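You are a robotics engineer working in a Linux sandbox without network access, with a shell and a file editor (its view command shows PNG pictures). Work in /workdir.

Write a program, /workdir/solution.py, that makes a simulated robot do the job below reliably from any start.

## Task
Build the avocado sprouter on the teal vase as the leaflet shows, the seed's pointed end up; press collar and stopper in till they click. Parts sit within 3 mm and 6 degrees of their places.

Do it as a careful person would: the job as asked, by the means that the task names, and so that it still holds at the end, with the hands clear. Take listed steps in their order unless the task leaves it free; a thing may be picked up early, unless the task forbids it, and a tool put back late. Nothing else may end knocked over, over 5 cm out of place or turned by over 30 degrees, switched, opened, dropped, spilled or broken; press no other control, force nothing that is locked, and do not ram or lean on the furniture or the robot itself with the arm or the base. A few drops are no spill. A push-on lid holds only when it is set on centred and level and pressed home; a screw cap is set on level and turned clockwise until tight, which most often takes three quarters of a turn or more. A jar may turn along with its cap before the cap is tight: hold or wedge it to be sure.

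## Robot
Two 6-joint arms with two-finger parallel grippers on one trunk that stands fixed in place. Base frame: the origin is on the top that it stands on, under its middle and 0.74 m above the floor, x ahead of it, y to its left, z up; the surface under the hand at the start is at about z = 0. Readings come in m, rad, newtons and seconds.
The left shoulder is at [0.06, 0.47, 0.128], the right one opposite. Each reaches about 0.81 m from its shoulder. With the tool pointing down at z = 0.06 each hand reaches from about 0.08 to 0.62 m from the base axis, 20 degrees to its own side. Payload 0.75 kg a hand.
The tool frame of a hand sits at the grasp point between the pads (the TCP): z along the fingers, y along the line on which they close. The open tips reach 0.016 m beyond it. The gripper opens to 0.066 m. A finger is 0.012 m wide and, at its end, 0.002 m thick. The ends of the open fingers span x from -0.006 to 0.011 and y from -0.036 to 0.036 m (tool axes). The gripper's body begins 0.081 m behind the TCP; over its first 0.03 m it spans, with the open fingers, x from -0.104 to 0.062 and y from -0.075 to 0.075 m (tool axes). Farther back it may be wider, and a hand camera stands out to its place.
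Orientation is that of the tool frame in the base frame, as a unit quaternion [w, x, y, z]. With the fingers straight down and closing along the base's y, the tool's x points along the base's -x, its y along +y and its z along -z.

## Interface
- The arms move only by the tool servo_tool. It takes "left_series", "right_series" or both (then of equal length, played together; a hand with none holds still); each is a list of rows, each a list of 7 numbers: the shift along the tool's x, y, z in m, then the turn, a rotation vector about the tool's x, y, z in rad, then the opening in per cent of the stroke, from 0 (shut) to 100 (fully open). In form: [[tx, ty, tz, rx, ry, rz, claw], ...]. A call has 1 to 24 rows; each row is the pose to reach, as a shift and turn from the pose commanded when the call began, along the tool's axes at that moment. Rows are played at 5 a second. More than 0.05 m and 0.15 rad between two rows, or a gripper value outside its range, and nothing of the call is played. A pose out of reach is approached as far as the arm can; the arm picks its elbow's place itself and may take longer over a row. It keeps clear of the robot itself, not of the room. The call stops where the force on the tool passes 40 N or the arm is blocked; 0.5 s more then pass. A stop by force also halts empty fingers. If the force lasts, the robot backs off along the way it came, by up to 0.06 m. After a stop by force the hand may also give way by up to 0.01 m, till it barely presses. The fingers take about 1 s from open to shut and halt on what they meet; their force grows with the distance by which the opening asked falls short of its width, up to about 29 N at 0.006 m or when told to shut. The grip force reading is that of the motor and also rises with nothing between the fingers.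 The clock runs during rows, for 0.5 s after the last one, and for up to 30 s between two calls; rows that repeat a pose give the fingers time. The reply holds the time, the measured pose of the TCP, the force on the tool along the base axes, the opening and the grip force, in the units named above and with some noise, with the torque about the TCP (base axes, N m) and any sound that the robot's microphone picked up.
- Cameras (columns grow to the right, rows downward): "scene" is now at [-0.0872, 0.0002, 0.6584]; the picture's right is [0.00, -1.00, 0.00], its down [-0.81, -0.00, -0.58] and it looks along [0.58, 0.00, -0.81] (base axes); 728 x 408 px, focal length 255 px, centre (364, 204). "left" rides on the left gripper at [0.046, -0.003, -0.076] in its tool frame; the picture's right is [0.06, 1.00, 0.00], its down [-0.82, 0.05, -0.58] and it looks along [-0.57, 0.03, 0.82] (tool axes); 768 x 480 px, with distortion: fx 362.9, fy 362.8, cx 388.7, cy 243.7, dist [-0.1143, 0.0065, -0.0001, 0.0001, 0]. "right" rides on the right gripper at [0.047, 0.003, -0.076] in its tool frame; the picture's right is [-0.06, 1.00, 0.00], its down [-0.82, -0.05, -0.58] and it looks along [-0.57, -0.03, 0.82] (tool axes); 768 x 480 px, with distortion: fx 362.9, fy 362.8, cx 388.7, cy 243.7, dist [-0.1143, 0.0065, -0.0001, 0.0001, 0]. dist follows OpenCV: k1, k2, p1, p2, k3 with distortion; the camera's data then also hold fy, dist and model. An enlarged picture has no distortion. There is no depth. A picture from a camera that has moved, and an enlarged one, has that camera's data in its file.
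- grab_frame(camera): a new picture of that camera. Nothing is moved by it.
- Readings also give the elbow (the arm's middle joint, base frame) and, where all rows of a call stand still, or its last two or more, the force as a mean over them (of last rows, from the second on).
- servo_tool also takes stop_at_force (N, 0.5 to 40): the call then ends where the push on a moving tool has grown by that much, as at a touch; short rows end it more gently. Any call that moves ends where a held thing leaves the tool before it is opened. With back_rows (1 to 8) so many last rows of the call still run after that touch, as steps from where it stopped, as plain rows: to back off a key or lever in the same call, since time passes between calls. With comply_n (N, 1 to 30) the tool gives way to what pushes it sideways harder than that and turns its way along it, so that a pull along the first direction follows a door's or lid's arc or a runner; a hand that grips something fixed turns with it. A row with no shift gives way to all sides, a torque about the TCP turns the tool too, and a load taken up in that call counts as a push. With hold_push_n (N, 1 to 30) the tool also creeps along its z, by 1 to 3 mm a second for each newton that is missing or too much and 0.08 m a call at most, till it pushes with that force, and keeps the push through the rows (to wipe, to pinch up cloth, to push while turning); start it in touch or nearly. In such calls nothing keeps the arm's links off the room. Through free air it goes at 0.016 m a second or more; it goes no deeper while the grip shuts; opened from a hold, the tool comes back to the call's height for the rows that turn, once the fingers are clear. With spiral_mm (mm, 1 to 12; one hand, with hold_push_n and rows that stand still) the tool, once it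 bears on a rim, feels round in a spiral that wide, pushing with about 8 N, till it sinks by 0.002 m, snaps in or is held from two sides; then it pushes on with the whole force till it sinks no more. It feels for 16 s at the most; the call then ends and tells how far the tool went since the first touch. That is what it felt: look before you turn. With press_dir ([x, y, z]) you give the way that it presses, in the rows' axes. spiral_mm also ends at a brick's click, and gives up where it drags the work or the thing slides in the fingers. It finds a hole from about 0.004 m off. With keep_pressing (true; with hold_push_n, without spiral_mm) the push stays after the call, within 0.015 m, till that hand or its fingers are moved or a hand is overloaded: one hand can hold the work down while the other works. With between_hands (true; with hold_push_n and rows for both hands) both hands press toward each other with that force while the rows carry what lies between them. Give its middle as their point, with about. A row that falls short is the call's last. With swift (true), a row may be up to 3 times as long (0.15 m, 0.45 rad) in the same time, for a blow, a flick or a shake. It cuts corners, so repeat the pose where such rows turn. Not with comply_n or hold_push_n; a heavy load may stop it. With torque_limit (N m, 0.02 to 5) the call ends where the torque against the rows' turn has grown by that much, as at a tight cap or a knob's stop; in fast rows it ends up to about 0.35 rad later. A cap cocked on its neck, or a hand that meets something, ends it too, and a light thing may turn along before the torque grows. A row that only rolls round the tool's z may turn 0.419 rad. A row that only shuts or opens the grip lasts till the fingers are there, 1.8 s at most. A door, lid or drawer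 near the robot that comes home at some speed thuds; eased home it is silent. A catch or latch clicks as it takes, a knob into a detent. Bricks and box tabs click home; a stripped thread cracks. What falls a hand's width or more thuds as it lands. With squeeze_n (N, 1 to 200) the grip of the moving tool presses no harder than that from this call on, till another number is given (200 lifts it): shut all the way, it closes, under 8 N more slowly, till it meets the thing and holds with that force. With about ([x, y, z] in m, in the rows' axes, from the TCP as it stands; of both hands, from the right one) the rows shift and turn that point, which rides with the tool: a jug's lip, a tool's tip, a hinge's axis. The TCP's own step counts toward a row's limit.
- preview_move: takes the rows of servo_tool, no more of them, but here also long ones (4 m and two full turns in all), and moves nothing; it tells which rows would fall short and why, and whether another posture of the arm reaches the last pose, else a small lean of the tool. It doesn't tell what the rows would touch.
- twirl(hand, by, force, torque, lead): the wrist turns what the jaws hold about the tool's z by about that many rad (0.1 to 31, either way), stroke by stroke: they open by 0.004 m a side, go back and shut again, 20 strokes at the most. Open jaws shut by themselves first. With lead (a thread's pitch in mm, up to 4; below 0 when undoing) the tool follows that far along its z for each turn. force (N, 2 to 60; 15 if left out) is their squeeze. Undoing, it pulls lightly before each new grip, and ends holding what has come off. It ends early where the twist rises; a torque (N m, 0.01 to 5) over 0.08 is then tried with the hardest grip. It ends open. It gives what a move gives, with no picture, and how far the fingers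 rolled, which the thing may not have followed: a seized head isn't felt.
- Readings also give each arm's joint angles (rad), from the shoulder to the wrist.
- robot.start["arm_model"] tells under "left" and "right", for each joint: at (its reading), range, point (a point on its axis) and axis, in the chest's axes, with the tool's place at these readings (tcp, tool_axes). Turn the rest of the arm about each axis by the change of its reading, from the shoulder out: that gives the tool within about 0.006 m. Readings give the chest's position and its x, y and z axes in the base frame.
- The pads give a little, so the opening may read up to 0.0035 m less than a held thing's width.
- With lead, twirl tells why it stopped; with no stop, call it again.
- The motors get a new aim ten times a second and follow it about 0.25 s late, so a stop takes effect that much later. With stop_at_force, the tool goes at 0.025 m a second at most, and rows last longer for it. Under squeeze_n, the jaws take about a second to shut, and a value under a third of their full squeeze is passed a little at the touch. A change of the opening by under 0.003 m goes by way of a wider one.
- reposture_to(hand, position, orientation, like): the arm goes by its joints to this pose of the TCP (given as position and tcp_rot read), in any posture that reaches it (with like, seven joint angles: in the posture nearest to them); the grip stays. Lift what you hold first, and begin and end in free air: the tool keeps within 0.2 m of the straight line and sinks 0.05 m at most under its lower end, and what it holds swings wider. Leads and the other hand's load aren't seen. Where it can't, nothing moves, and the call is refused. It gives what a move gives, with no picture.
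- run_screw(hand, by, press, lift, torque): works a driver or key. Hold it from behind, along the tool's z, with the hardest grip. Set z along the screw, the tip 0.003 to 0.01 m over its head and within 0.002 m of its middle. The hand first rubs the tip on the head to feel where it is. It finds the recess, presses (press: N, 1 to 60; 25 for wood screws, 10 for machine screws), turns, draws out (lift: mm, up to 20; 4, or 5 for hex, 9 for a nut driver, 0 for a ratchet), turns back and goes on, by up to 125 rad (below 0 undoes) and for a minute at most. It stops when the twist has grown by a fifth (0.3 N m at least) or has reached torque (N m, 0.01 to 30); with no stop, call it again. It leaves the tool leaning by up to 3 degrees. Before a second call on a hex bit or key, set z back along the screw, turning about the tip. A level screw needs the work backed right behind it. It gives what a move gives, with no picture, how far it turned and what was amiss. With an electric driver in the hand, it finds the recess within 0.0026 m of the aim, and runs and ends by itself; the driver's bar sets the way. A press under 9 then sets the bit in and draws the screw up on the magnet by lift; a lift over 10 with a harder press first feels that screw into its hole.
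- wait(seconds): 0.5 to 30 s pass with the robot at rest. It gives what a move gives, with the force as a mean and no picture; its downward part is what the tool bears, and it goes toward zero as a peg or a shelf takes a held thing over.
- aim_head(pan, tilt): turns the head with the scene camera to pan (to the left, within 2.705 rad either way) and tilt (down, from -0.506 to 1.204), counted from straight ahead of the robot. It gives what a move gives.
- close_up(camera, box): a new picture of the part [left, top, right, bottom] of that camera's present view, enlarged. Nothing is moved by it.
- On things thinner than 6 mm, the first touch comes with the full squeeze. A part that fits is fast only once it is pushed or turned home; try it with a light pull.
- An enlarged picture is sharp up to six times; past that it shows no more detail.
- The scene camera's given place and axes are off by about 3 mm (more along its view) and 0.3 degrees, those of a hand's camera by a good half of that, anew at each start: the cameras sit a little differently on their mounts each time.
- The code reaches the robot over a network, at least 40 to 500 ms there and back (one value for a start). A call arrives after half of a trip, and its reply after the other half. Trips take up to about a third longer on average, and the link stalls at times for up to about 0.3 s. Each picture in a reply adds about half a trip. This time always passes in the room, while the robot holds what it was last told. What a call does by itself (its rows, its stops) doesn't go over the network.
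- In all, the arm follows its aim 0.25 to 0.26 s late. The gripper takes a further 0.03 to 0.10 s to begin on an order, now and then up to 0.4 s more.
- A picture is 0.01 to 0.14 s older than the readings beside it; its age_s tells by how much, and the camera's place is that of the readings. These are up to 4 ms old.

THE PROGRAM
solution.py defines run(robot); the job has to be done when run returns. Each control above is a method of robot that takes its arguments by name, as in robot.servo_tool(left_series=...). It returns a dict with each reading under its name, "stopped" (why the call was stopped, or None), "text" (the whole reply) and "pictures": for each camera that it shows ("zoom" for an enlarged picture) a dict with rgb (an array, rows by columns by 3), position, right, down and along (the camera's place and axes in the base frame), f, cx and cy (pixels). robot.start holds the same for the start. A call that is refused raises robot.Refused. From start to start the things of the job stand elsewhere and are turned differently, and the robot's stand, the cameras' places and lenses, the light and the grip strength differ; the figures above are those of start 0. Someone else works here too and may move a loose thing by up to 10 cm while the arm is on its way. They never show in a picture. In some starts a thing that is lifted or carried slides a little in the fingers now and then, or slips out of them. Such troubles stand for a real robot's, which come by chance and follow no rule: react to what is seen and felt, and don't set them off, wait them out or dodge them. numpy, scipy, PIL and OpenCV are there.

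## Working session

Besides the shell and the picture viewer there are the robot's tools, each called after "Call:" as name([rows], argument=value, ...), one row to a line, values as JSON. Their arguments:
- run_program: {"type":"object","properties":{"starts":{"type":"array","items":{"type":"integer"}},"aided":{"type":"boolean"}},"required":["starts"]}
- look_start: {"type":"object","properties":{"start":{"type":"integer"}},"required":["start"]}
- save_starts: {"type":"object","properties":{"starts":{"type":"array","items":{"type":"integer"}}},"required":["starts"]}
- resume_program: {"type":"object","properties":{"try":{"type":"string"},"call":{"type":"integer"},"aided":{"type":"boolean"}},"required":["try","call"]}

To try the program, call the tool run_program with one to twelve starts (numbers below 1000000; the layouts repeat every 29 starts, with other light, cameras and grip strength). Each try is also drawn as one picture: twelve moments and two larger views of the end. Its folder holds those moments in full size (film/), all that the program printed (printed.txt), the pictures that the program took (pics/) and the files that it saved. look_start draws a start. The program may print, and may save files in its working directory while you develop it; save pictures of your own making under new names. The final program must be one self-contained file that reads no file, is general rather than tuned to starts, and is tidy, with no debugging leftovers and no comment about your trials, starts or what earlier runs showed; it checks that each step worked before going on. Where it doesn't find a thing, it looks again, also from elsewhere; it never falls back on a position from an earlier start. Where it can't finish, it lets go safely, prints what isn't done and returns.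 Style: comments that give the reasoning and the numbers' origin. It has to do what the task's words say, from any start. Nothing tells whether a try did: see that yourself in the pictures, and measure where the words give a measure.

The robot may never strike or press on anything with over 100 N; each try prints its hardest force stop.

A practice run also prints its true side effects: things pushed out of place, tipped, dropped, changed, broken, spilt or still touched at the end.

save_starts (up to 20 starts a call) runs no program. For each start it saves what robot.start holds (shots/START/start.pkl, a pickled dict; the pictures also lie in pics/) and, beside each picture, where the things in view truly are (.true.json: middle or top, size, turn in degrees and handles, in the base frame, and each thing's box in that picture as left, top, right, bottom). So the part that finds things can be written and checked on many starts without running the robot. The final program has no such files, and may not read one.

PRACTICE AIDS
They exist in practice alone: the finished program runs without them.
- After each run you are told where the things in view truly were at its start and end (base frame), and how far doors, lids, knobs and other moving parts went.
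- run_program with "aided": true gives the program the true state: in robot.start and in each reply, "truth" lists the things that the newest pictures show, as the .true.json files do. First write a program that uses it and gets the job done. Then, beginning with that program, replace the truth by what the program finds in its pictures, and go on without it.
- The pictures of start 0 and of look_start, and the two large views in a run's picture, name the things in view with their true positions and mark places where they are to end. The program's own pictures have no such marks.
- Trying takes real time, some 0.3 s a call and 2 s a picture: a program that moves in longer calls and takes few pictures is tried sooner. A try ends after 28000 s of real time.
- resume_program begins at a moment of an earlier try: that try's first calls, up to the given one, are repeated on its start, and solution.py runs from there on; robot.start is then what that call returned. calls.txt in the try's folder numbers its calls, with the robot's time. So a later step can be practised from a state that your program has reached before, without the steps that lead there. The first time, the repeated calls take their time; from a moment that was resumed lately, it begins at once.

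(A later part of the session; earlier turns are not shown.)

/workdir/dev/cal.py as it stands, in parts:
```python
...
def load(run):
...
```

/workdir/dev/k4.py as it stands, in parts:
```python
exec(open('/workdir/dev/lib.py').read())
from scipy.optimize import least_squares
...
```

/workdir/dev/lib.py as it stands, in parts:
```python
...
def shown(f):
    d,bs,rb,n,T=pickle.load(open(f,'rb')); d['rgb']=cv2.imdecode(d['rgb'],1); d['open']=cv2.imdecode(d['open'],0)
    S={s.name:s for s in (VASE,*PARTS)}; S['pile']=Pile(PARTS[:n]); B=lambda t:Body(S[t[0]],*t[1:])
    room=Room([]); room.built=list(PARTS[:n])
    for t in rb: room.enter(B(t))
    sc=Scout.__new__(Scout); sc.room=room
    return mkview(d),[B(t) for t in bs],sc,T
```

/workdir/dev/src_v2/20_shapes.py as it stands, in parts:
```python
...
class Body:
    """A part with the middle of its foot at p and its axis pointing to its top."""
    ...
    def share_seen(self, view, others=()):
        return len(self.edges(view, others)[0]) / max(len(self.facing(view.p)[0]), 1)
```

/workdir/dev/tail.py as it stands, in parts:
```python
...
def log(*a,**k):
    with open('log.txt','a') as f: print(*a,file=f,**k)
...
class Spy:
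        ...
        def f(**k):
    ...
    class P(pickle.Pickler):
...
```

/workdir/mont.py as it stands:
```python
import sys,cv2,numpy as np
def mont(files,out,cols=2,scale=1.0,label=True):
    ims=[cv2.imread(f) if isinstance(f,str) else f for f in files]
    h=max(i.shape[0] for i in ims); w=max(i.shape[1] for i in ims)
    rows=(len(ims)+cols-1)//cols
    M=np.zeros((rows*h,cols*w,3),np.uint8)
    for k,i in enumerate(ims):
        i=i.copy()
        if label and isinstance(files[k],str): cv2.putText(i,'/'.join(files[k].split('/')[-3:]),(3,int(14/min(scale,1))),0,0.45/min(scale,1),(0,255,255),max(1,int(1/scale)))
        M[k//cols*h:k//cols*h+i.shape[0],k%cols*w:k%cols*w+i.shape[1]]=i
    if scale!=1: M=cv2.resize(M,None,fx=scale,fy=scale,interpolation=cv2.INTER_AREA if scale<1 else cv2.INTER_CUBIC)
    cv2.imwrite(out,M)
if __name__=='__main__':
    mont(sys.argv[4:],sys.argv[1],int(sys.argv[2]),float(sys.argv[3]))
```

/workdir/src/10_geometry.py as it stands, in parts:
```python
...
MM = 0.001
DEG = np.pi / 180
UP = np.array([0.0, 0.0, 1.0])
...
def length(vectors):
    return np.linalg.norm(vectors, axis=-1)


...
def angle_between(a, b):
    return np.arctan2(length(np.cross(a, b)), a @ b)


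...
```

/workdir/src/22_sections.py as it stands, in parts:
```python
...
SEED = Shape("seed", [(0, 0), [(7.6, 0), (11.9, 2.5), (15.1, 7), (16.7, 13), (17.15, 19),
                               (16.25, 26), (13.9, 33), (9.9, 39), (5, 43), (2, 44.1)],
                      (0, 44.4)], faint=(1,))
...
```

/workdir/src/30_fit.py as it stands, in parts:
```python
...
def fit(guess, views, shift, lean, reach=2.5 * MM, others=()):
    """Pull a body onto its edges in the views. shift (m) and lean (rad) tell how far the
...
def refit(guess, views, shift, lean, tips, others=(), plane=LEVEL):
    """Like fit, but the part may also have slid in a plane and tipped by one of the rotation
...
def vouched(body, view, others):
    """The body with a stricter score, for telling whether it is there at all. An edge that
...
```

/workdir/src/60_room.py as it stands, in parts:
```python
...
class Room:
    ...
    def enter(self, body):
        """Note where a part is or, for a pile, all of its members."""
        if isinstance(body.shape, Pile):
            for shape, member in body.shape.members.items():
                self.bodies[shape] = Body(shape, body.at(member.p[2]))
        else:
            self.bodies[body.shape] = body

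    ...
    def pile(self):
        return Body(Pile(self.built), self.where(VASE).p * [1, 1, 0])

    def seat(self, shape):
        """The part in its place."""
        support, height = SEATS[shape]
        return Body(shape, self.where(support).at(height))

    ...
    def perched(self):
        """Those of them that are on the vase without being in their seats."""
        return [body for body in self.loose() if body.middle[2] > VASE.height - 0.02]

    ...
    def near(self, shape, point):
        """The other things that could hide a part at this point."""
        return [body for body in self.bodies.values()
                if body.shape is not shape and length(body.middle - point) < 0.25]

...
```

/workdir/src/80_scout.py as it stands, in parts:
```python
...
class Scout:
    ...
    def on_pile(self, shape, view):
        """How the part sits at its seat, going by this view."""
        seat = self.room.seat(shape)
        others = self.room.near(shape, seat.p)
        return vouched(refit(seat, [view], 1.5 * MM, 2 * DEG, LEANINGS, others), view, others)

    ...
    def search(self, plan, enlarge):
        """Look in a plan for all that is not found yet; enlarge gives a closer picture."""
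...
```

```bash
cd /workdir && grep -v "^     q " runs/059_start60/log.txt | sed -n '/\[218\]/,/\[293\]/p' | grep -v "confirm\|route\|refit" | cut -c1-128; grep ^final runs/059_start60/log.txt; cd runs/059_start60; python3 ../../mont.py /tmp/m.png 3 0.7 dbg_215_set.jpg dbg_244_load.jpg dbg_252_load.jpg dbg_252_seat.jpg dbg_270_seat.jpg dbg_291_set.jpg
```

```text
[218] dome right 1.02 pitch 17 [0.207 0.076 0.126]
learn right 0.97 28 moved [-0.2  0.3 -0.3] [0.09 0.06 0.02] rms 0.19 0.35
    dome [0.69, 0.12, 0.23, 0.17, 0.21, 0.31, 0.69]
  standoff [-0.2  0.1 -0.1] [-0. -0.  1.] 0.69 | mine [ 245.  -399.7   41.4] 0.1
  arrive [ 0.6 -0.8  1.1]
    nudge [-0.3  0.4 -0.6] err [-0.5 -0.   0.6] want [ 0.   0.   3.3  5.3 -4.4] got [-0.7 -6.9  6.1  6.2 -3.7] F [4.3 1.  1.2]
    nudge [ 0.1  0.2 -0.6] err [-0.9  0.7 -0.9] want [ 0.   0.   3.3  4.2 -6.6] got [ 7.6  2.5  4.5 -0.  -8.8] F [ 1.  -1.   3.6
    nudge [ 0.5 -0.3  0.2] err [-0.8  0.2 -0.7] want [ 0.   0.   0.  -1.4 -2.7] got [-0.3  2.1  0.5  0.2 -0.7] F [ 0.1 -0.4  3.6
    nudge [ 0.9 -0.3  0.7] err [ 0.1 -0.1 -1.3] want [ 0.   0.   0.  -1.2 -4.5] got [-0.1  4.3 -0.5 -1.3 -6. ] F [ 0.6 -0.5  3.2
    nudge [ 0.1 -0.   1.1] err [-1.2  0.6 -1.1] want [ 0.   0.  -5.7 -4.2  9.7] got [ 3.3 -0.3 -0.7 -1.6  5.1] F [-2.4  0.  -0.4
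    nudge [ 0.9 -0.4  1.1] err [-0.3  0.3  0. ] want [ 0.   0.  -5.4 -6.2  5.4] got [-1.9  2.8 -7.6 -3.3 10.4] F [-3.7  0.2 -1.5
  width 0.0536
  load [ 4.   0.1 11.1] [-0.5  2.   0.2] 0.39 0.0527 | mine [ 244.4 -400.1   51.3] 1.1
  direct 0.45
  load [3.  0.1 7.9] [ 0.1 -1.6 -0. ] 0.66 0.0527 | mine [208.   64.3 205.1] 1.0
  seat cradle [207.8  75.2  -0.1] 0.48 [-0.1  0.2  0. ] 0.47 | mine [207.6  75.4 126.1] 0.0
    nudge [ 1.2 -2.2 -0.8] err [-0.7  0.6  4.5] want [ 0.   0.   0.  -6.7  7.3] got [  0.    4.1 -21.   -3.8  19.7] F [1.3 6.6 2
    nudge [ 0.8 -1.  -3.5] err [ 0.5  1.  -1.6] want [ 0.   0.  11.  -4.  -3.9] got [ 0.1  4.3  9.  -4.9 -5.9] F [-1.8 -7.1 -2.6
    nudge [0.2 0.4 3.4] err [-0.1 -0.3 -3. ] want [  0.    0.  -10.9  -0.4   7.4] got [-0.6 -0.7  0.   1.1 -0.5] F [ 0.2 -0.9 -4
    nudge [0.2 0.3 3.1] err [-0.1 -0.1  4. ] want [ 0.   0.  -9.9 -0.3  6.9] got [ -0.1   0.2 -23.6   0.2  18.4] F [-1.3 -3.9 -5
  load [-0. -0. -0.] [-0.   0.1  0. ] 0.61 0.0527 | mine [207.5  75.5 185.5] 0.3
  seat cradle [207.7  75.3  -0.4] 0.45 [-0.1  1.1  0. ] 0.6 | mine [207.5  76.5 125.9] 0.0
  peck dome 0.0006 0.0011
    nudge [-0.1  0.5 -5. ] err [ 0.6  1.1 -2.9] want [  0.    0.   16.7   0.8 -15.4] got [  0.1  -0.8  28.4  -0.5 -30. ] F [2.6 
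    nudge [-0.4 -0.7  0.9] err [-0.2 -1.2 -3.8] want [0.  0.  0.  0.9 3. ] got [ 0.5 -0.1  8.  -0.7  1. ] F [ 1.2  4.2 -3. ]
    nudge [0.  0.7 3.1] err [-0.2 -1.7 -0.3] want [ 0.   0.  -9.5  0.6  5.3] got [-0.4 -0.9 -7.8  0.5 10.5] F [-0.1 -3.  -4.5]
    nudge [0.2 1.4 1. ] err [-0.4 -0.   1. ] want [ 0.   0.  -2.3  0.8 -3.7] got [ 0.  -0.2 -5.4  2.2 -0.7] F [-1.7 -3.7 -4.5]
   lower [-0.4 -0.5  6.9] tilt 0.4 push -6.5 1
    nudge [ 0.2  0.2 -3. ] err [ 0.7  0.1 -2.6] want [ 0.   0.  10.  -0.6 -9.6] got [ -0.5  -3.3  24.7  -2.  -23.2] F [ 0.7  3.7
   lower [ 0.5 -0.2  1.3] tilt 0.4 push -3.9 1
    nudge [-0.2  0.1 -1.3] err [ 0.1 -0.   0.8] want [ 0.   0.   4.3  1.  -3.8] got [ 0.1 -1.1  3.7  0.1 -3.3] F [1.2 6.1 0.3]
   lower [ 0.4 -0.1  0.8] tilt 0.4 push -1.7 1
    nudge [-0.2  0.1 -1.2] err [-0.9  0.4  0.8] want [ 0.   0.   3.9  0.8 -3.5] got [-0.6 -1.   3.4  6.1 -3.6] F [ 3.7 10.5  0.8
   lower [-0.7  0.3  0.4] tilt 0.4 push -1.2 1
   lower [-0.  -0.   9.9] tilt 0.4 push -5.2 1
    nudge [ 0.  0. -3.] err [0.4 0.7 1.4] want [ 0.   0.   9.8  0.  -8.4] got [-0.3 -0.2  6.2  0.  -8.2] F [ 0.2  2.8 -0.6]
   lower [0.4 0.7 8.3] tilt 0.4 push -2.6 1
    nudge [-0.2 -0.3 -3. ] err [ 0.3 -0.  -1.4] want [ 0.   0.   9.5  0.4 -6.8] got [ -0.4  -0.3  14.5  -0.2 -11.3] F [ 2.6 10. 
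   lower [0.5 0.3 3.9] tilt 0.4 push 0.1 1
    nudge [-0.3 -0.1 -3. ] err [-0.1 -0.2 -0.1] want [ 0.   0.   9.7  0.9 -7.7] got [ 0.3 -0.3 10.4  0.5 -7.5] F [ 2.6 11.4  3.4
   lower [ 0.1 -0.1  0.8] tilt 0.4 push 0.6 1
    nudge [-0.1  0.  -1.2] err [0.3 0.4 1.3] want [ 0.   0.   3.9  0.3 -3.6] got [-0.1 -0.5  1.  -0.4 -2.8] F [2.  9.7 1.4]
   lower [0.4 0.4 0.9] tilt 0.4 push -1.4 1
    nudge [-0.2 -0.2 -1.2] err [0.3 0.4 0.9] want [ 0.   0.   3.8  0.6 -2.4] got [-0.6 -3.   6.8  1.3 -7. ] F [ 2.9 12.2  5.8]
   lower [0.5 0.6 0.6] tilt 0.4 push 3.0 1
[270] Setback: the vase is no longer where it was
tray 0.071
  spot vase 0.44
    vase [0.62]
    vase [0.59]
  found vase [0.01 0.01 1.  ] | mine [206.2  75.1  55.9] 0.9
  perched? dome 0.76
  spot stopper 0.73
    stopper [0.99, 0.6, 0.39, 0.44, 0.42, 0.39]
  found stopper [ 0. -0.  1.] | mine [ 102.5 -180.    11.4] 0.3
  direct 0.29
[282] dome left 0.29 pitch 18 [0.206 0.075 0.126]
learn left 0.95 28 moved [ 0.1 -0.   0.1] [-0.01 -0.    0.01] rms 0.25 0.34
  seat cradle [208.   75.4  -0.6] 0.56 [-0. -0.  0.] 0.52 | mine [207.9  75.3 125.6] 0.0
  set [-0.2  1.1  0.3] [ 0.1 -0.2] 0.74 | mine [207.7  76.4 166.8] 0.3
  direct 1.14
[293] stopper left 1.14 pitch 25 [0.208 0.076 0.199]
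final collar [ 0.2 -0.1 -0. ] [ 1.3 -1.2] 0.07 | mine [207.7  75.5 114.6] 1.8
final cradle [-0.  -0.1  0.2] [-0.2 -0.9] 0.19 | mine [207.3  76.  126.5] 0.9
final seed [-4.5 -1.2 -0. ] [ -3.6 -50.4] 0.0 | mine [202.9  74.9 144.9] 61.9
final dome [ 0.2  0.5 -1.3] [3.1 1.1] 0.4 | mine [207.6  76.6 165.8] 3.3
final stopper [ 0.1  0.4 -0.1] [-0.6 -0.1] 0.88 | mine [207.4  76.5 210.9] 0.6
```

View /tmp/m.png

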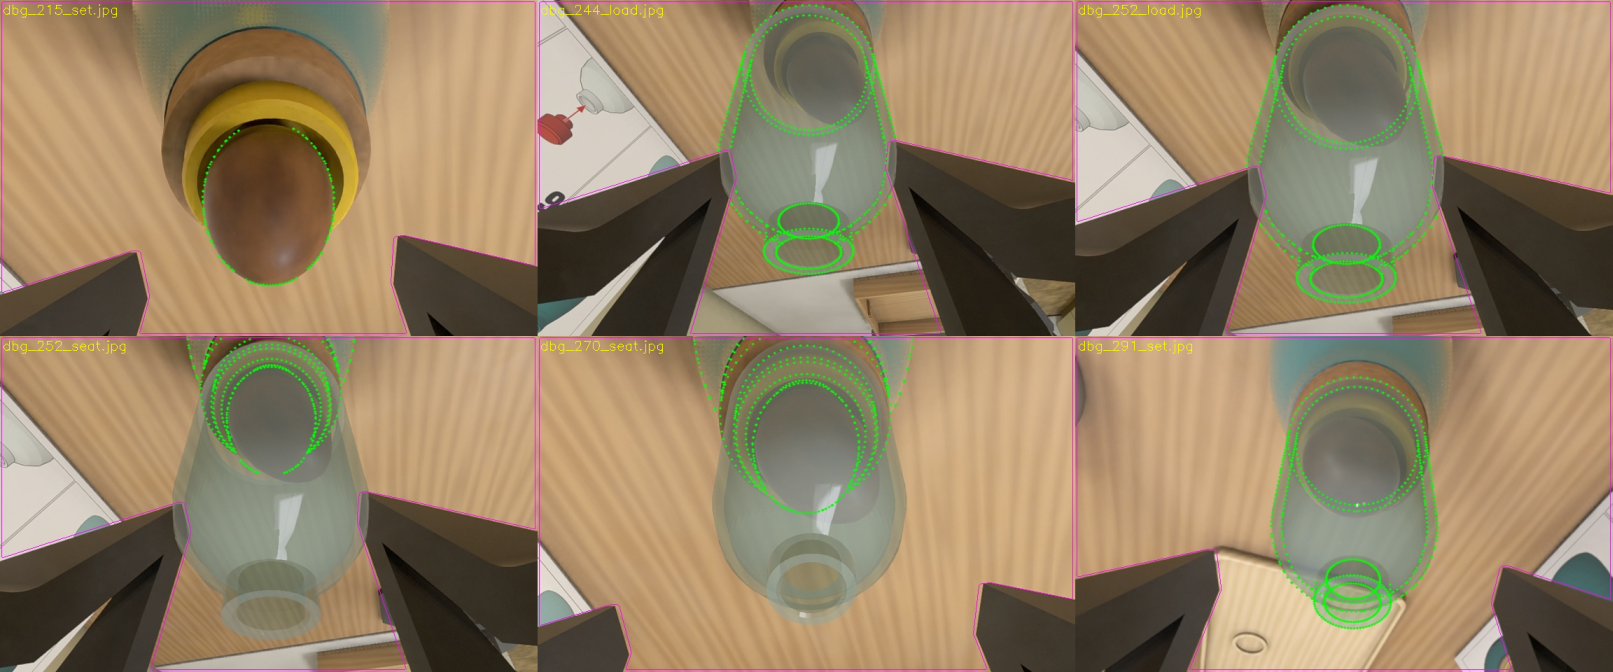

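```bash
cd /workdir && cat > /tmp/hov.py <<'E'
import glob,re,sys,numpy as np
vec=lambda s:np.array(re.search(r'\[([^\]]*)\]',s)[1].split(),float)
for d in sorted(sum((glob.glob(f'/workdir/runs/{a}*') for a in sys.argv[2:]),[])):
    L=open(d+'/log.txt').read().split('\n'); on=False; out=[]
    for l in L:
        m=re.match(r'\[\d+\] (\w+) (left|right) .*pitch (\S+) (\[.*)',l)
        if m:
            on=m[1]==sys.argv[1]
            if on: out.append(f'|| {m[2][0]}{m[3]}')
        if not on: continue
        if l.startswith('  standoff'): out.append('s'+l.split('|')[0].split()[-1])
        if l.startswith('  load'):
            a=l.split('|')[0].split(); out.append(f"({vec(l)[2]:.0f},{a[-2]},z{vec(l.split('mine')[1])[2]:.0f})")
    print(d[-7:],*out)
E
python3 /tmp/hov.py dome 054 057 059; grep "^     q 2\(3[6-9]\|4[0-6]\)" runs/059_start60/log.txt | cut -c50-; cd runs/059_start60; python3 ../../mont.py /tmp/m.png 2 0.9 dbg_227_standoff.jpg dbg_239_load.jpg
```

```text
tart121 || l18 s0.62 (-0,0.64,z57) (0,0.65,z226) (-0,0.63,z182)
tart134 || r3 s0.75 (0,0.63,z63) (0,0.64,z62) || l17 s0.67 (-0,0.63,z56) (-0,0.65,z223) (0,0.6,z183)
tart139 || r10 s0.72 (-0,0.56,z63) (-0,0.65,z64) || l9 s0.61 (-1,0.6,z53) (0,0.57,z228) (0,0.63,z184)
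tart143 || l10 s0.65 (-0,0.63,z55) (0,0.59,z226) (0,0.66,z181)
tart145 || r25 s0.74 (-0,0.67,z60) (0,0.68,z62) || l9 s0.66 (-0,0.63,z58) (0,0.58,z223) (0,0.59,z183)
tart146 || r3 s0.74 (0,0.6,z65) (1,0.65,z61) || l9 s0.67 (-0,0.6,z55) (0,0.58,z228) (1,0.36,z184) (1,0.36,z180) (0,0.4,z180)
tart155 || r10 s0.61 (-0,0.62,z61) (0,0.66,z218) (-0,0.64,z182)
tart156 || l26 s0.66 (-1,0.65,z50) (1,0.57,z230) (0,0.57,z182)
tart157 || l18 s0.69 (0,0.67,z56) (-0,0.61,z227) (-0,0.59,z184)
tart158 || r-6 s0.59 (0,0.63,z60) (0,0.59,z63) || l10 s0.67 (-0,0.63,z55) (-0,0.64,z227) (0,0.59,z183)
tart159 || l18 s0.63 (-1,0.61,z52) || l18 s0.62 (-1,0.61,z51) (0,0.64,z228) (6,0.66,z176)
tart161 || r-20 s0.5 (0,0.63,z61) (-0,0.68,z63) || l9 s0.66 (-0,0.63,z54) (0,0.6,z226) (-0,0.61,z183)
tart174 || r25 s0.76 (-0,0.62,z62) (0,0.61,z64) || l10 s0.65 (-0,0.67,z59) (0,0.59,z223) (0,0.6,z182)
tart175 || r3 s0.65 (-0,0.59,z66) (0,0.58,z62) || l9 s0.56 (-0,0.52,z56) (0,0.55,z232) (0,0.52,z181)
tart176 || r17 s0.7 (-0,0.62,z62) (0,0.65,z216) (-0,0.64,z182)
tart177 || l18 s0.56 (-0,0.58,z55) (0,0.57,z228) (0,0.58,z183)
tart178 || r10 s0.66 (-0,0.62,z62) (0,0.62,z61) || l9 s0.61 (-0,0.61,z53) (-0,0.58,z226) (0,0.57,z182)
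tart179 || l17 s0.64 (-0,0.62,z56) (5,0.67,z222) (4,0.62,z178)
tart180
tart181 || r25 s0.69 (-0,0.65,z61) (0,0.65,z216) (0,0.65,z182)
tart182 || r10 s0.73 (-0,0.64,z64) (-0,0.67,z63) || l9 s0.6 (0,0.59,z55) (0,0.59,z223) (-0,0.59,z182)
tart183 || l17 s0.67 (-0,0.63,z58) (12,0.57,z215) (-1,0.52,z185)
tart184 || r10 s0.63 (-0,0.65,z62) (-0,0.68,z217) (0,0.61,z183)
tart185 || l25 s0.62 (-0,0.66,z59) (0,0.64,z230) (-0,0.63,z183)
art1005 || l10 s0.65 (-0,0.65,z56) (0,0.64,z224) (0,0.56,z181)
tart180 || l10 s0.65 (-0,0.63,z58) (0,0.57,z224) (0,0.58,z182)
tart186 || l18 s0.72 (-0,0.68,z57) (0,0.64,z228) (-0,0.64,z183)
tart187 || r-5 s0.61 (18,0.63,z44) (1,0.62,z63) || l10 s0.64 (-0,0.64,z56) (-0,0.67,z228) (0,0.61,z183)
tart188 || l18 s0.59 (-0,0.61,z52) || l18 s0.61 (-1,0.6,z55) (0,0.61,z228) (-0,0.61,z183)
tart189 || l25 s0.66 (-0,0.66,z61) (0,0.58,z231) (-0,0.57,z183)
tart190 || r-20 s0.6 (0,0.68,z61) (0,0.73,z62) || l10 s0.7 (-0,0.62,z54) (0,0.58,z225) (-0,0.58,z183)
tart191 || r25 s0.78 (-0,0.55,z66) (0,0.62,z218) (0,0.59,z180)
tart192 || r10 s0.69 (1,0.56,z64) (-1,0.6,z63) || l10 s0.64 (-0,0.64,z55) (-0,0.64,z226) (0,0.63,z184)
tart193 || l10 s0.6 (-0,0.59,z56) (0,0.58,z225) (0,0.53,z184)
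tart194 || r17 s0.74 (-0,0.66,z62) (0,0.62,z218) (0,0.63,z179)
start60 || r17 s0.69 (11,0.39,z51) (8,0.66,z205) (-0,0.61,z186) || l18
52, 0.016] [0.127, -0.452, 0.0, 2.714, 0.37, 0.709, -1.18] [-0.0153, -0.4813, 0.421]
52, 0.016] [0.129, -0.531, 0.0, 2.683, 0.337, 0.799, -1.131] [-0.0395, -0.4841, 0.4191]
52, 0.016] [0.122, -0.536, 0.0, 2.683, 0.34, 0.799, -1.134] [-0.0411, -0.4821, 0.4141]
52, 0.016] [0.703, -0.024, 0.0, 1.796, 0.168, 1.11, -0.572] [0.1016, -0.4383, 0.4299]
52, 0.016] [1.26, 0.456, 0.0, 0.962, 0.007, 1.4, -0.052] [0.1173, -0.293, 0.374]
52, 0.016] [1.316, 0.511, 0.0, 0.869, -0.01, 1.429, 0.003] [0.106, -0.278, 0.3618]
52, 0.016] [1.316, 0.511, 0.0, 0.869, -0.01, 1.429, 0.003] [0.106, -0.278, 0.3618]
52, 0.016] [1.316, 0.607, 0.0, 0.653, 0.014, 1.546, -0.005] [0.1139, -0.2571, 0.3391]
52, 0.016] [1.316, 0.611, 0.0, 0.632, 0.01, 1.566, -0.003] [0.1146, -0.2546, 0.3394]
```

View /tmp/m.png

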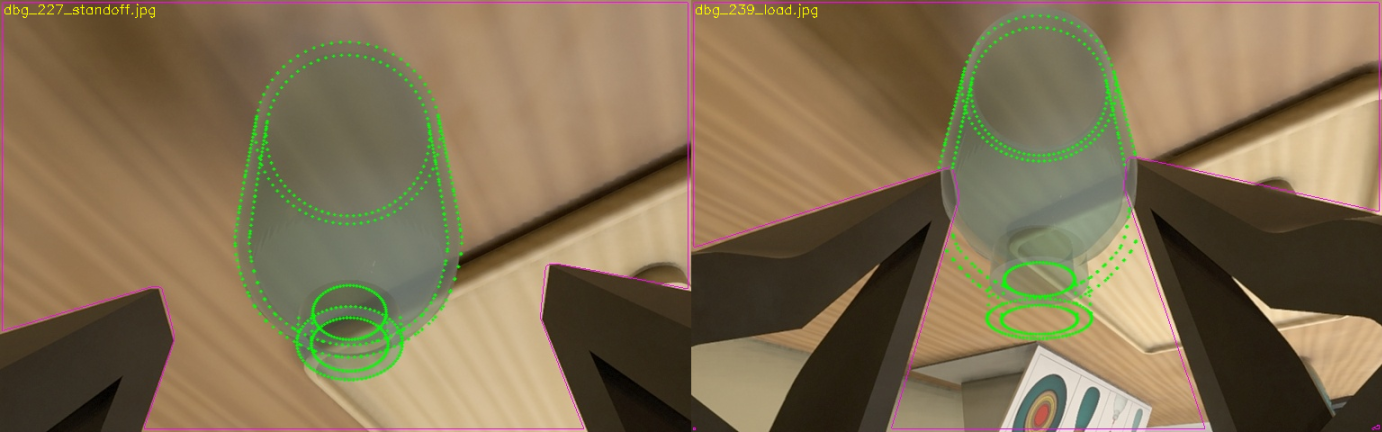

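```bash
cd /workdir && cat dev/lib.py; cat dev/re.py; nproc; ls runs | cut -c1-3 | uniq -c | tail -20 | tr '\n' ' '
```

```text
import pickle,glob,sys,time,json,os
for f in sorted(glob.glob('/workdir/src/*.py')): exec(compile(open(f).read(),f,'exec'))
sys.path.insert(0,'/workdir'); from mont import mont
np.set_printoptions(precision=2,suppress=True,linewidth=200)
def loadpic(f):
    d=json.load(open(f[:-4]+'.json')); d['rgb']=cv2.imread(f)[...,::-1].copy(); return d
def mkview(d):
    v=View.__new__(View); v.__dict__.update(d); v.open=v.open.astype(np.float32); v.log=np.log(v.rgb.astype(np.float32)+12); return v
def draw(v,bodies,crop=None,size=420,gam=0.8):
    im=(255*(v.rgb[...,::-1]/255.)**gam).astype(np.uint8)
    if crop is None: c=v.size/2; k=1; W,H=v.size
    else: c=v.project(crop[0]); k=size/2/(crop[1]*v.scale(crop[0])); W=H=size
    M=np.array([[k,0,W/2-k*c[0]],[0,k,H/2-k*c[1]]]); im=cv2.warpAffine(im,M,(int(W),int(H)),flags=cv2.INTER_CUBIC)
    op=cv2.warpAffine(v.open,M,(int(W),int(H)))>.5; im[cv2.Canny(op.astype(np.uint8)*255,50,100)>0]=(255,0,255)
    for b in bodies:
        P,_=b.edges(v,[o for o in bodies if o is not b])
        for u in v.project(P)@M[:,:2].T+M[:,2]: cv2.circle(im,tuple(np.int32(u*16)),12,(0,255,0),-1,cv2.LINE_AA,4)
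    return im
NAMES={'sprouting vase':VASE,'cork collar':COLLAR,'seed cradle':CRADLE,'avocado seed':SEED,'glass dome':DOME,'vent stopper':STOPPER}
def layout(d):
    s=int(d.rstrip('/').split('start')[-1]) if isinstance(d,str) else d
    return {t['name']:t for f in glob.glob(f'/workdir/shots/{s%29}/pics/*.true.json') for t in json.load(open(f))['things']}
def log(*a,**k): pass
def state(run,c):
    class U(pickle.Unpickler):
        def persistent_load(s,p): return globals()[p[1]] if p[0]=='g' else None if p[0]=='robot' else np.load(f'/workdir/runs/{run}/{p[1]}')
    return U(open(f'/workdir/runs/{run}/state_{c}.pkl','rb')).load()
def states(run): return sorted(int(f.split('_')[-1][:-4]) for f in glob.glob(f'/workdir/runs/{run}/state_*.pkl'))
def shown(f):
    d,bs,rb,n,T=pickle.load(open(f,'rb')); d['rgb']=cv2.imdecode(d['rgb'],1); d['open']=cv2.imdecode(d['open'],0)
    S={s.name:s for s in (VASE,*PARTS)}; S['pile']=Pile(PARTS[:n]); B=lambda t:Body(S[t[0]],*t[1:])
    room=Room([]); room.built=list(PARTS[:n])
    for t in rb: room.enter(B(t))
    sc=Scout.__new__(Scout); sc.room=room
    return mkview(d),[B(t) for t in bs],sc,T

def run(robot):
    robot=Spy(robot); job=restore(robot); robot.job=job
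    job.wind_up(job.build())
2
      1 039       1 040       6 041       1 042      12 043      12 044       1 045       1 046       2 047       2 048      12 049       1 050       1 051       1 052       3 053      12 054       1 055      12 056      12 057      12 059 
```

```bash
cd /workdir && cat > /tmp/sd.py <<'E'
exec(open('/workdir/dev/lib.py').read())
from multiprocessing import Pool
cv2.setNumThreads(1)
def one(f):
    d,bs,rb,n,T=pickle.load(open(f,'rb'))
    if n<3: return None
    v,B,sc,_=shown(f); room=sc.room
    kind='set' if os.path.exists(f.replace('seat','set')) else 'load' if os.path.exists(f.replace('seat','load')) else 'press'
    room.enter(B[0])
    s=sc.on_pile(SEED,v); seat=room.seat(SEED)
    plain=vouched(fit(seat,[v],1.5*MM,2*DEG,others=room.near(SEED,seat.p)),v,room.near(SEED,seat.p))
    return (f,n,kind,B[0].score,s.score,length(s.middle-seat.middle)/MM,angle_between(s.axis,UP)/DEG,plain.score,length(plain.middle-seat.middle)/MM,angle_between(plain.axis,UP)/DEG,seat.share_seen(v,room.near(SEED,seat.p)))
fs=sorted(sum((glob.glob(f'/workdir/runs/{r}_*/dbg_*_seat.pkl') for r in('054','057','059')),[]))
with Pool(2) as p: out=[o for o in p.map(one,fs,4) if o]
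pickle.dump(out,open('/tmp/sd.pkl','wb'))
for n,k in((3,'load'),(3,'set'),(4,'load'),(4,'set'),(5,'press')):
    A=np.array([o[3:] for o in out if o[1]==n and o[2]==k and 'start60' not in o[0]])
    print(n,k,len(A),'pile, score shift lean, plain score shift lean, seen'); print(np.percentile(A,[0,5,50,95,100],axis=0))
for o in out:
    if 'start60' in o[0]: print(o[0][-16:],o[1],o[2],np.array(o[3:]))
E
time OMP_NUM_THREADS=1 OPENBLAS_NUM_THREADS=1 python3 /tmp/sd.py
```

```text
3 load 70 pile, score shift lean, plain score shift lean, seen
[[0.55 0.39 0.09 0.1  0.39 0.09 0.1  1.  ]
 [0.63 0.41 0.22 0.16 0.41 0.22 0.16 1.  ]
 [0.74 0.8  0.8  0.47 0.8  0.8  0.47 1.  ]
 [0.81 0.94 1.66 1.05 0.94 1.66 1.05 1.  ]
 [0.83 0.97 1.98 1.35 0.97 1.98 1.35 1.  ]]
3 set 34 pile, score shift lean, plain score shift lean, seen
[[0.55 0.49 0.26 0.02 0.49 0.26 0.02 1.  ]
 [0.57 0.52 0.3  0.14 0.52 0.3  0.14 1.  ]
 [0.66 0.66 0.88 0.64 0.66 0.88 0.64 1.  ]
 [0.74 0.93 1.59 1.35 0.93 1.59 1.35 1.  ]
 [0.74 0.95 2.07 1.56 0.95 2.07 1.56 1.  ]]
4 load 68 pile, score shift lean, plain score shift lean, seen
[[ 0.59  0.    0.05  0.02  0.    0.05  0.02  0.41]
 [ 0.62  0.19  0.29  0.11  0.19  0.29  0.11  0.48]
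 [ 0.71  0.59  0.99  0.41  0.59  0.99  0.38  0.77]
 [ 0.79  0.81  1.93  1.22  0.81  1.86  1.07  1.  ]
 [ 0.83  0.87  2.35 10.25  0.87  2.35  1.23  1.  ]]
4 set 34 pile, score shift lean, plain score shift lean, seen
[[0.51 0.35 0.17 0.09 0.35 0.17 0.09 0.67]
 [0.55 0.47 0.27 0.16 0.47 0.27 0.16 0.73]
 [0.61 0.69 0.84 0.59 0.69 0.84 0.59 0.89]
 [0.72 0.89 1.97 1.09 0.89 1.97 1.09 1.  ]
 [0.73 0.93 2.31 1.46 0.93 2.31 1.46 1.  ]]
5 press 58 pile, score shift lean, plain score shift lean, seen
[[ 0.56  0.    0.07  0.07  0.    0.07  0.07  0.36]
 [ 0.6   0.    0.38  0.13  0.01  0.38  0.13  0.46]
 [ 0.72  0.64  1.01  0.48  0.64  1.01  0.47  0.9 ]
 [ 0.77  0.81  1.97  1.24  0.81  1.81  1.21  1.  ]
 [ 0.79  0.97  5.58 40.55  0.97  2.11  1.45  1.  ]]
dbg_244_seat.pkl 3 load [ 0.48  0.76  5.54 64.59  0.31  1.92  0.96  1.  ]
dbg_252_seat.pkl 3 load [ 0.45  0.85  5.78 43.21  0.23  1.81  0.42  1.  ]
dbg_270_seat.pkl 3 press [0.42 0.27 1.53 0.45 0.27 1.53 0.45 1.  ]
dbg_291_seat.pkl 3 set [ 0.56  0.26  4.08 27.6   0.28  2.29  0.3   1.  ]
dbg_319_seat.pkl 4 load [ 0.7   0.    2.74 23.49  0.13  1.18  0.49  0.53]
dbg_323_seat.pkl 4 load [ 0.66  0.21  3.33 22.05  0.23  2.02  0.59  0.69]
dbg_336_seat.pkl 4 set [ 0.54  0.18  3.51 23.39  0.24  2.08  0.92  0.79]
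dbg_339_seat.pkl 5 press [0.59 0.   1.29 0.31 0.   1.29 0.31 0.51]
dbg_350_seat.pkl 5 press [ 0.7   0.    4.64 61.86  0.02  2.76  0.26  1.  ]
real	0m35.525s
user	1m8.396s
sys	0m1.202s
```

```bash
cd /workdir && cat > /tmp/sd2.py <<'E'
exec(open('/workdir/dev/lib.py').read())
from multiprocessing import Pool
cv2.setNumThreads(1)
class Pile2(Pile):
    def edges(self, eye):
        found = [(body.p, *shape.edges(eye - body.p)) for shape, body in self.members.items() if shape is not SEED]
        return (np.concatenate([p + points for p, points, _ in found]),
                np.concatenate([across for _, _, across in found]))
def one(f):
    d,bs,rb,n,T=pickle.load(open(f,'rb'))
    if n<3: return None
    v,B,sc,_=shown(f); room=sc.room
    kind='set' if os.path.exists(f.replace('seat','set')) else 'load' if os.path.exists(f.replace('seat','load')) else 'press'
    r=[refit(Body(P(room.built),room.pile().p),[v],np.array([2, 2, 1]) * MM, 0.15 * DEG, [0 * UP],room.perched()) for P in(Pile,Pile2)]
    return (f,n,kind,r[0].score,r[1].score,length((r[0].p-r[1].p)[:2])/MM,(r[0].p-r[1].p)[2]/MM)
fs=sorted(sum((glob.glob(f'/workdir/runs/{r}_*/dbg_*_seat.pkl') for r in('054','057','059')),[]))
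with Pool(2) as p: out=[o for o in p.map(one,fs,4) if o]
for n,k in((3,'load'),(3,'set'),(4,'load'),(4,'set'),(5,'press')):
    A=np.array([o[3:] for o in out if o[1]==n and o[2]==k and 'start60' not in o[0]])
    print(n,k,len(A),'with, without, dxy, dz'); print(np.percentile(A,[0,5,50,95,100],axis=0).T)
for o in out:
    if 'start60' in o[0]: print(o[0][-16:],o[1],o[2],np.array(o[3:]))
out=pickle.load(open('/tmp/sd.pkl','rb')); seen=set(); A=[];Bq=[]
for o in out:
    if o[1]==3 and o[2]=='load' and 'start60' not in o[0]:
        d=os.path.dirname(o[0]); (Bq if d in seen else A).append(o[4]); seen.add(d)
print(np.sort(A),np.sort(Bq))
E
time OMP_NUM_THREADS=1 OPENBLAS_NUM_THREADS=1 python3 /tmp/sd2.py
```

```text
3 load 70 with, without, dxy, dz
[[ 0.55  0.62  0.72  0.81  0.83]
 [ 0.62  0.66  0.73  0.81  0.85]
 [ 0.    0.01  0.05  0.54  0.94]
 [-0.81 -0.5  -0.02  0.33  0.48]]
3 set 34 with, without, dxy, dz
[[ 0.55  0.57  0.66  0.74  0.74]
 [ 0.61  0.63  0.7   0.75  0.75]
 [ 0.01  0.02  0.07  0.42  0.59]
 [-0.71 -0.61  0.01  0.25  0.28]]
4 load 68 with, without, dxy, dz
[[ 0.53  0.59  0.71  0.8   0.83]
 [ 0.59  0.61  0.73  0.83  0.85]
 [ 0.01  0.05  0.19  0.61  0.8 ]
 [-0.72 -0.23 -0.02  0.16  0.24]]
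4 set 34 with, without, dxy, dz
[[ 0.51  0.55  0.61  0.72  0.73]
 [ 0.53  0.58  0.65  0.76  0.77]
 [ 0.    0.03  0.13  0.84  1.75]
 [-0.71 -0.45 -0.03  0.26  0.32]]
5 press 58 with, without, dxy, dz
[[ 0.56  0.6   0.72  0.77  0.79]
 [ 0.6   0.63  0.74  0.78  0.8 ]
 [ 0.05  0.06  0.16  0.39  2.07]
 [-0.35 -0.07  0.04  0.17  0.24]]
dbg_244_seat.pkl 3 load [ 0.48  0.58  0.27 -0.57]
dbg_252_seat.pkl 3 load [0.52 0.59 0.38 0.2 ]
dbg_270_seat.pkl 3 press [ 0.42  0.51  0.03 -0.22]
dbg_291_seat.pkl 3 set [ 0.56  0.61  0.24 -0.35]
dbg_319_seat.pkl 4 load [ 0.7   0.72  0.13 -0.09]
dbg_323_seat.pkl 4 load [ 0.62  0.7   0.07 -0.05]
dbg_336_seat.pkl 4 set [ 0.54  0.63  0.08 -0.06]
dbg_339_seat.pkl 5 press [ 0.59  0.63  0.1  -0.02]
dbg_350_seat.pkl 5 press [ 0.7   0.75  0.04 -0.  ]
[0.39 0.4  0.41 0.41 0.41 0.42 0.42 0.44 0.45 0.48 0.49 0.5  0.5  0.5  0.51 0.51 0.51 0.53 0.54 0.55 0.57 0.58 0.59 0.59 0.62 0.68 0.73 0.79 0.79 0.8  0.81 0.81 0.84 0.9 ] [0.74 0.76 0.78 0.78 0.79 0.79 0.8  0.81 0.81 0.82 0.82 0.82 0.83 0.84 0.85 0.85 0.85 0.85 0.86 0.86 0.88 0.88 0.88 0.88 0.88 0.89 0.89 0.9  0.91 0.92 0.93 0.93 0.94 0.95 0.96 0.97]
real	0m54.966s
user	1m43.708s
sys	0m3.471s
```

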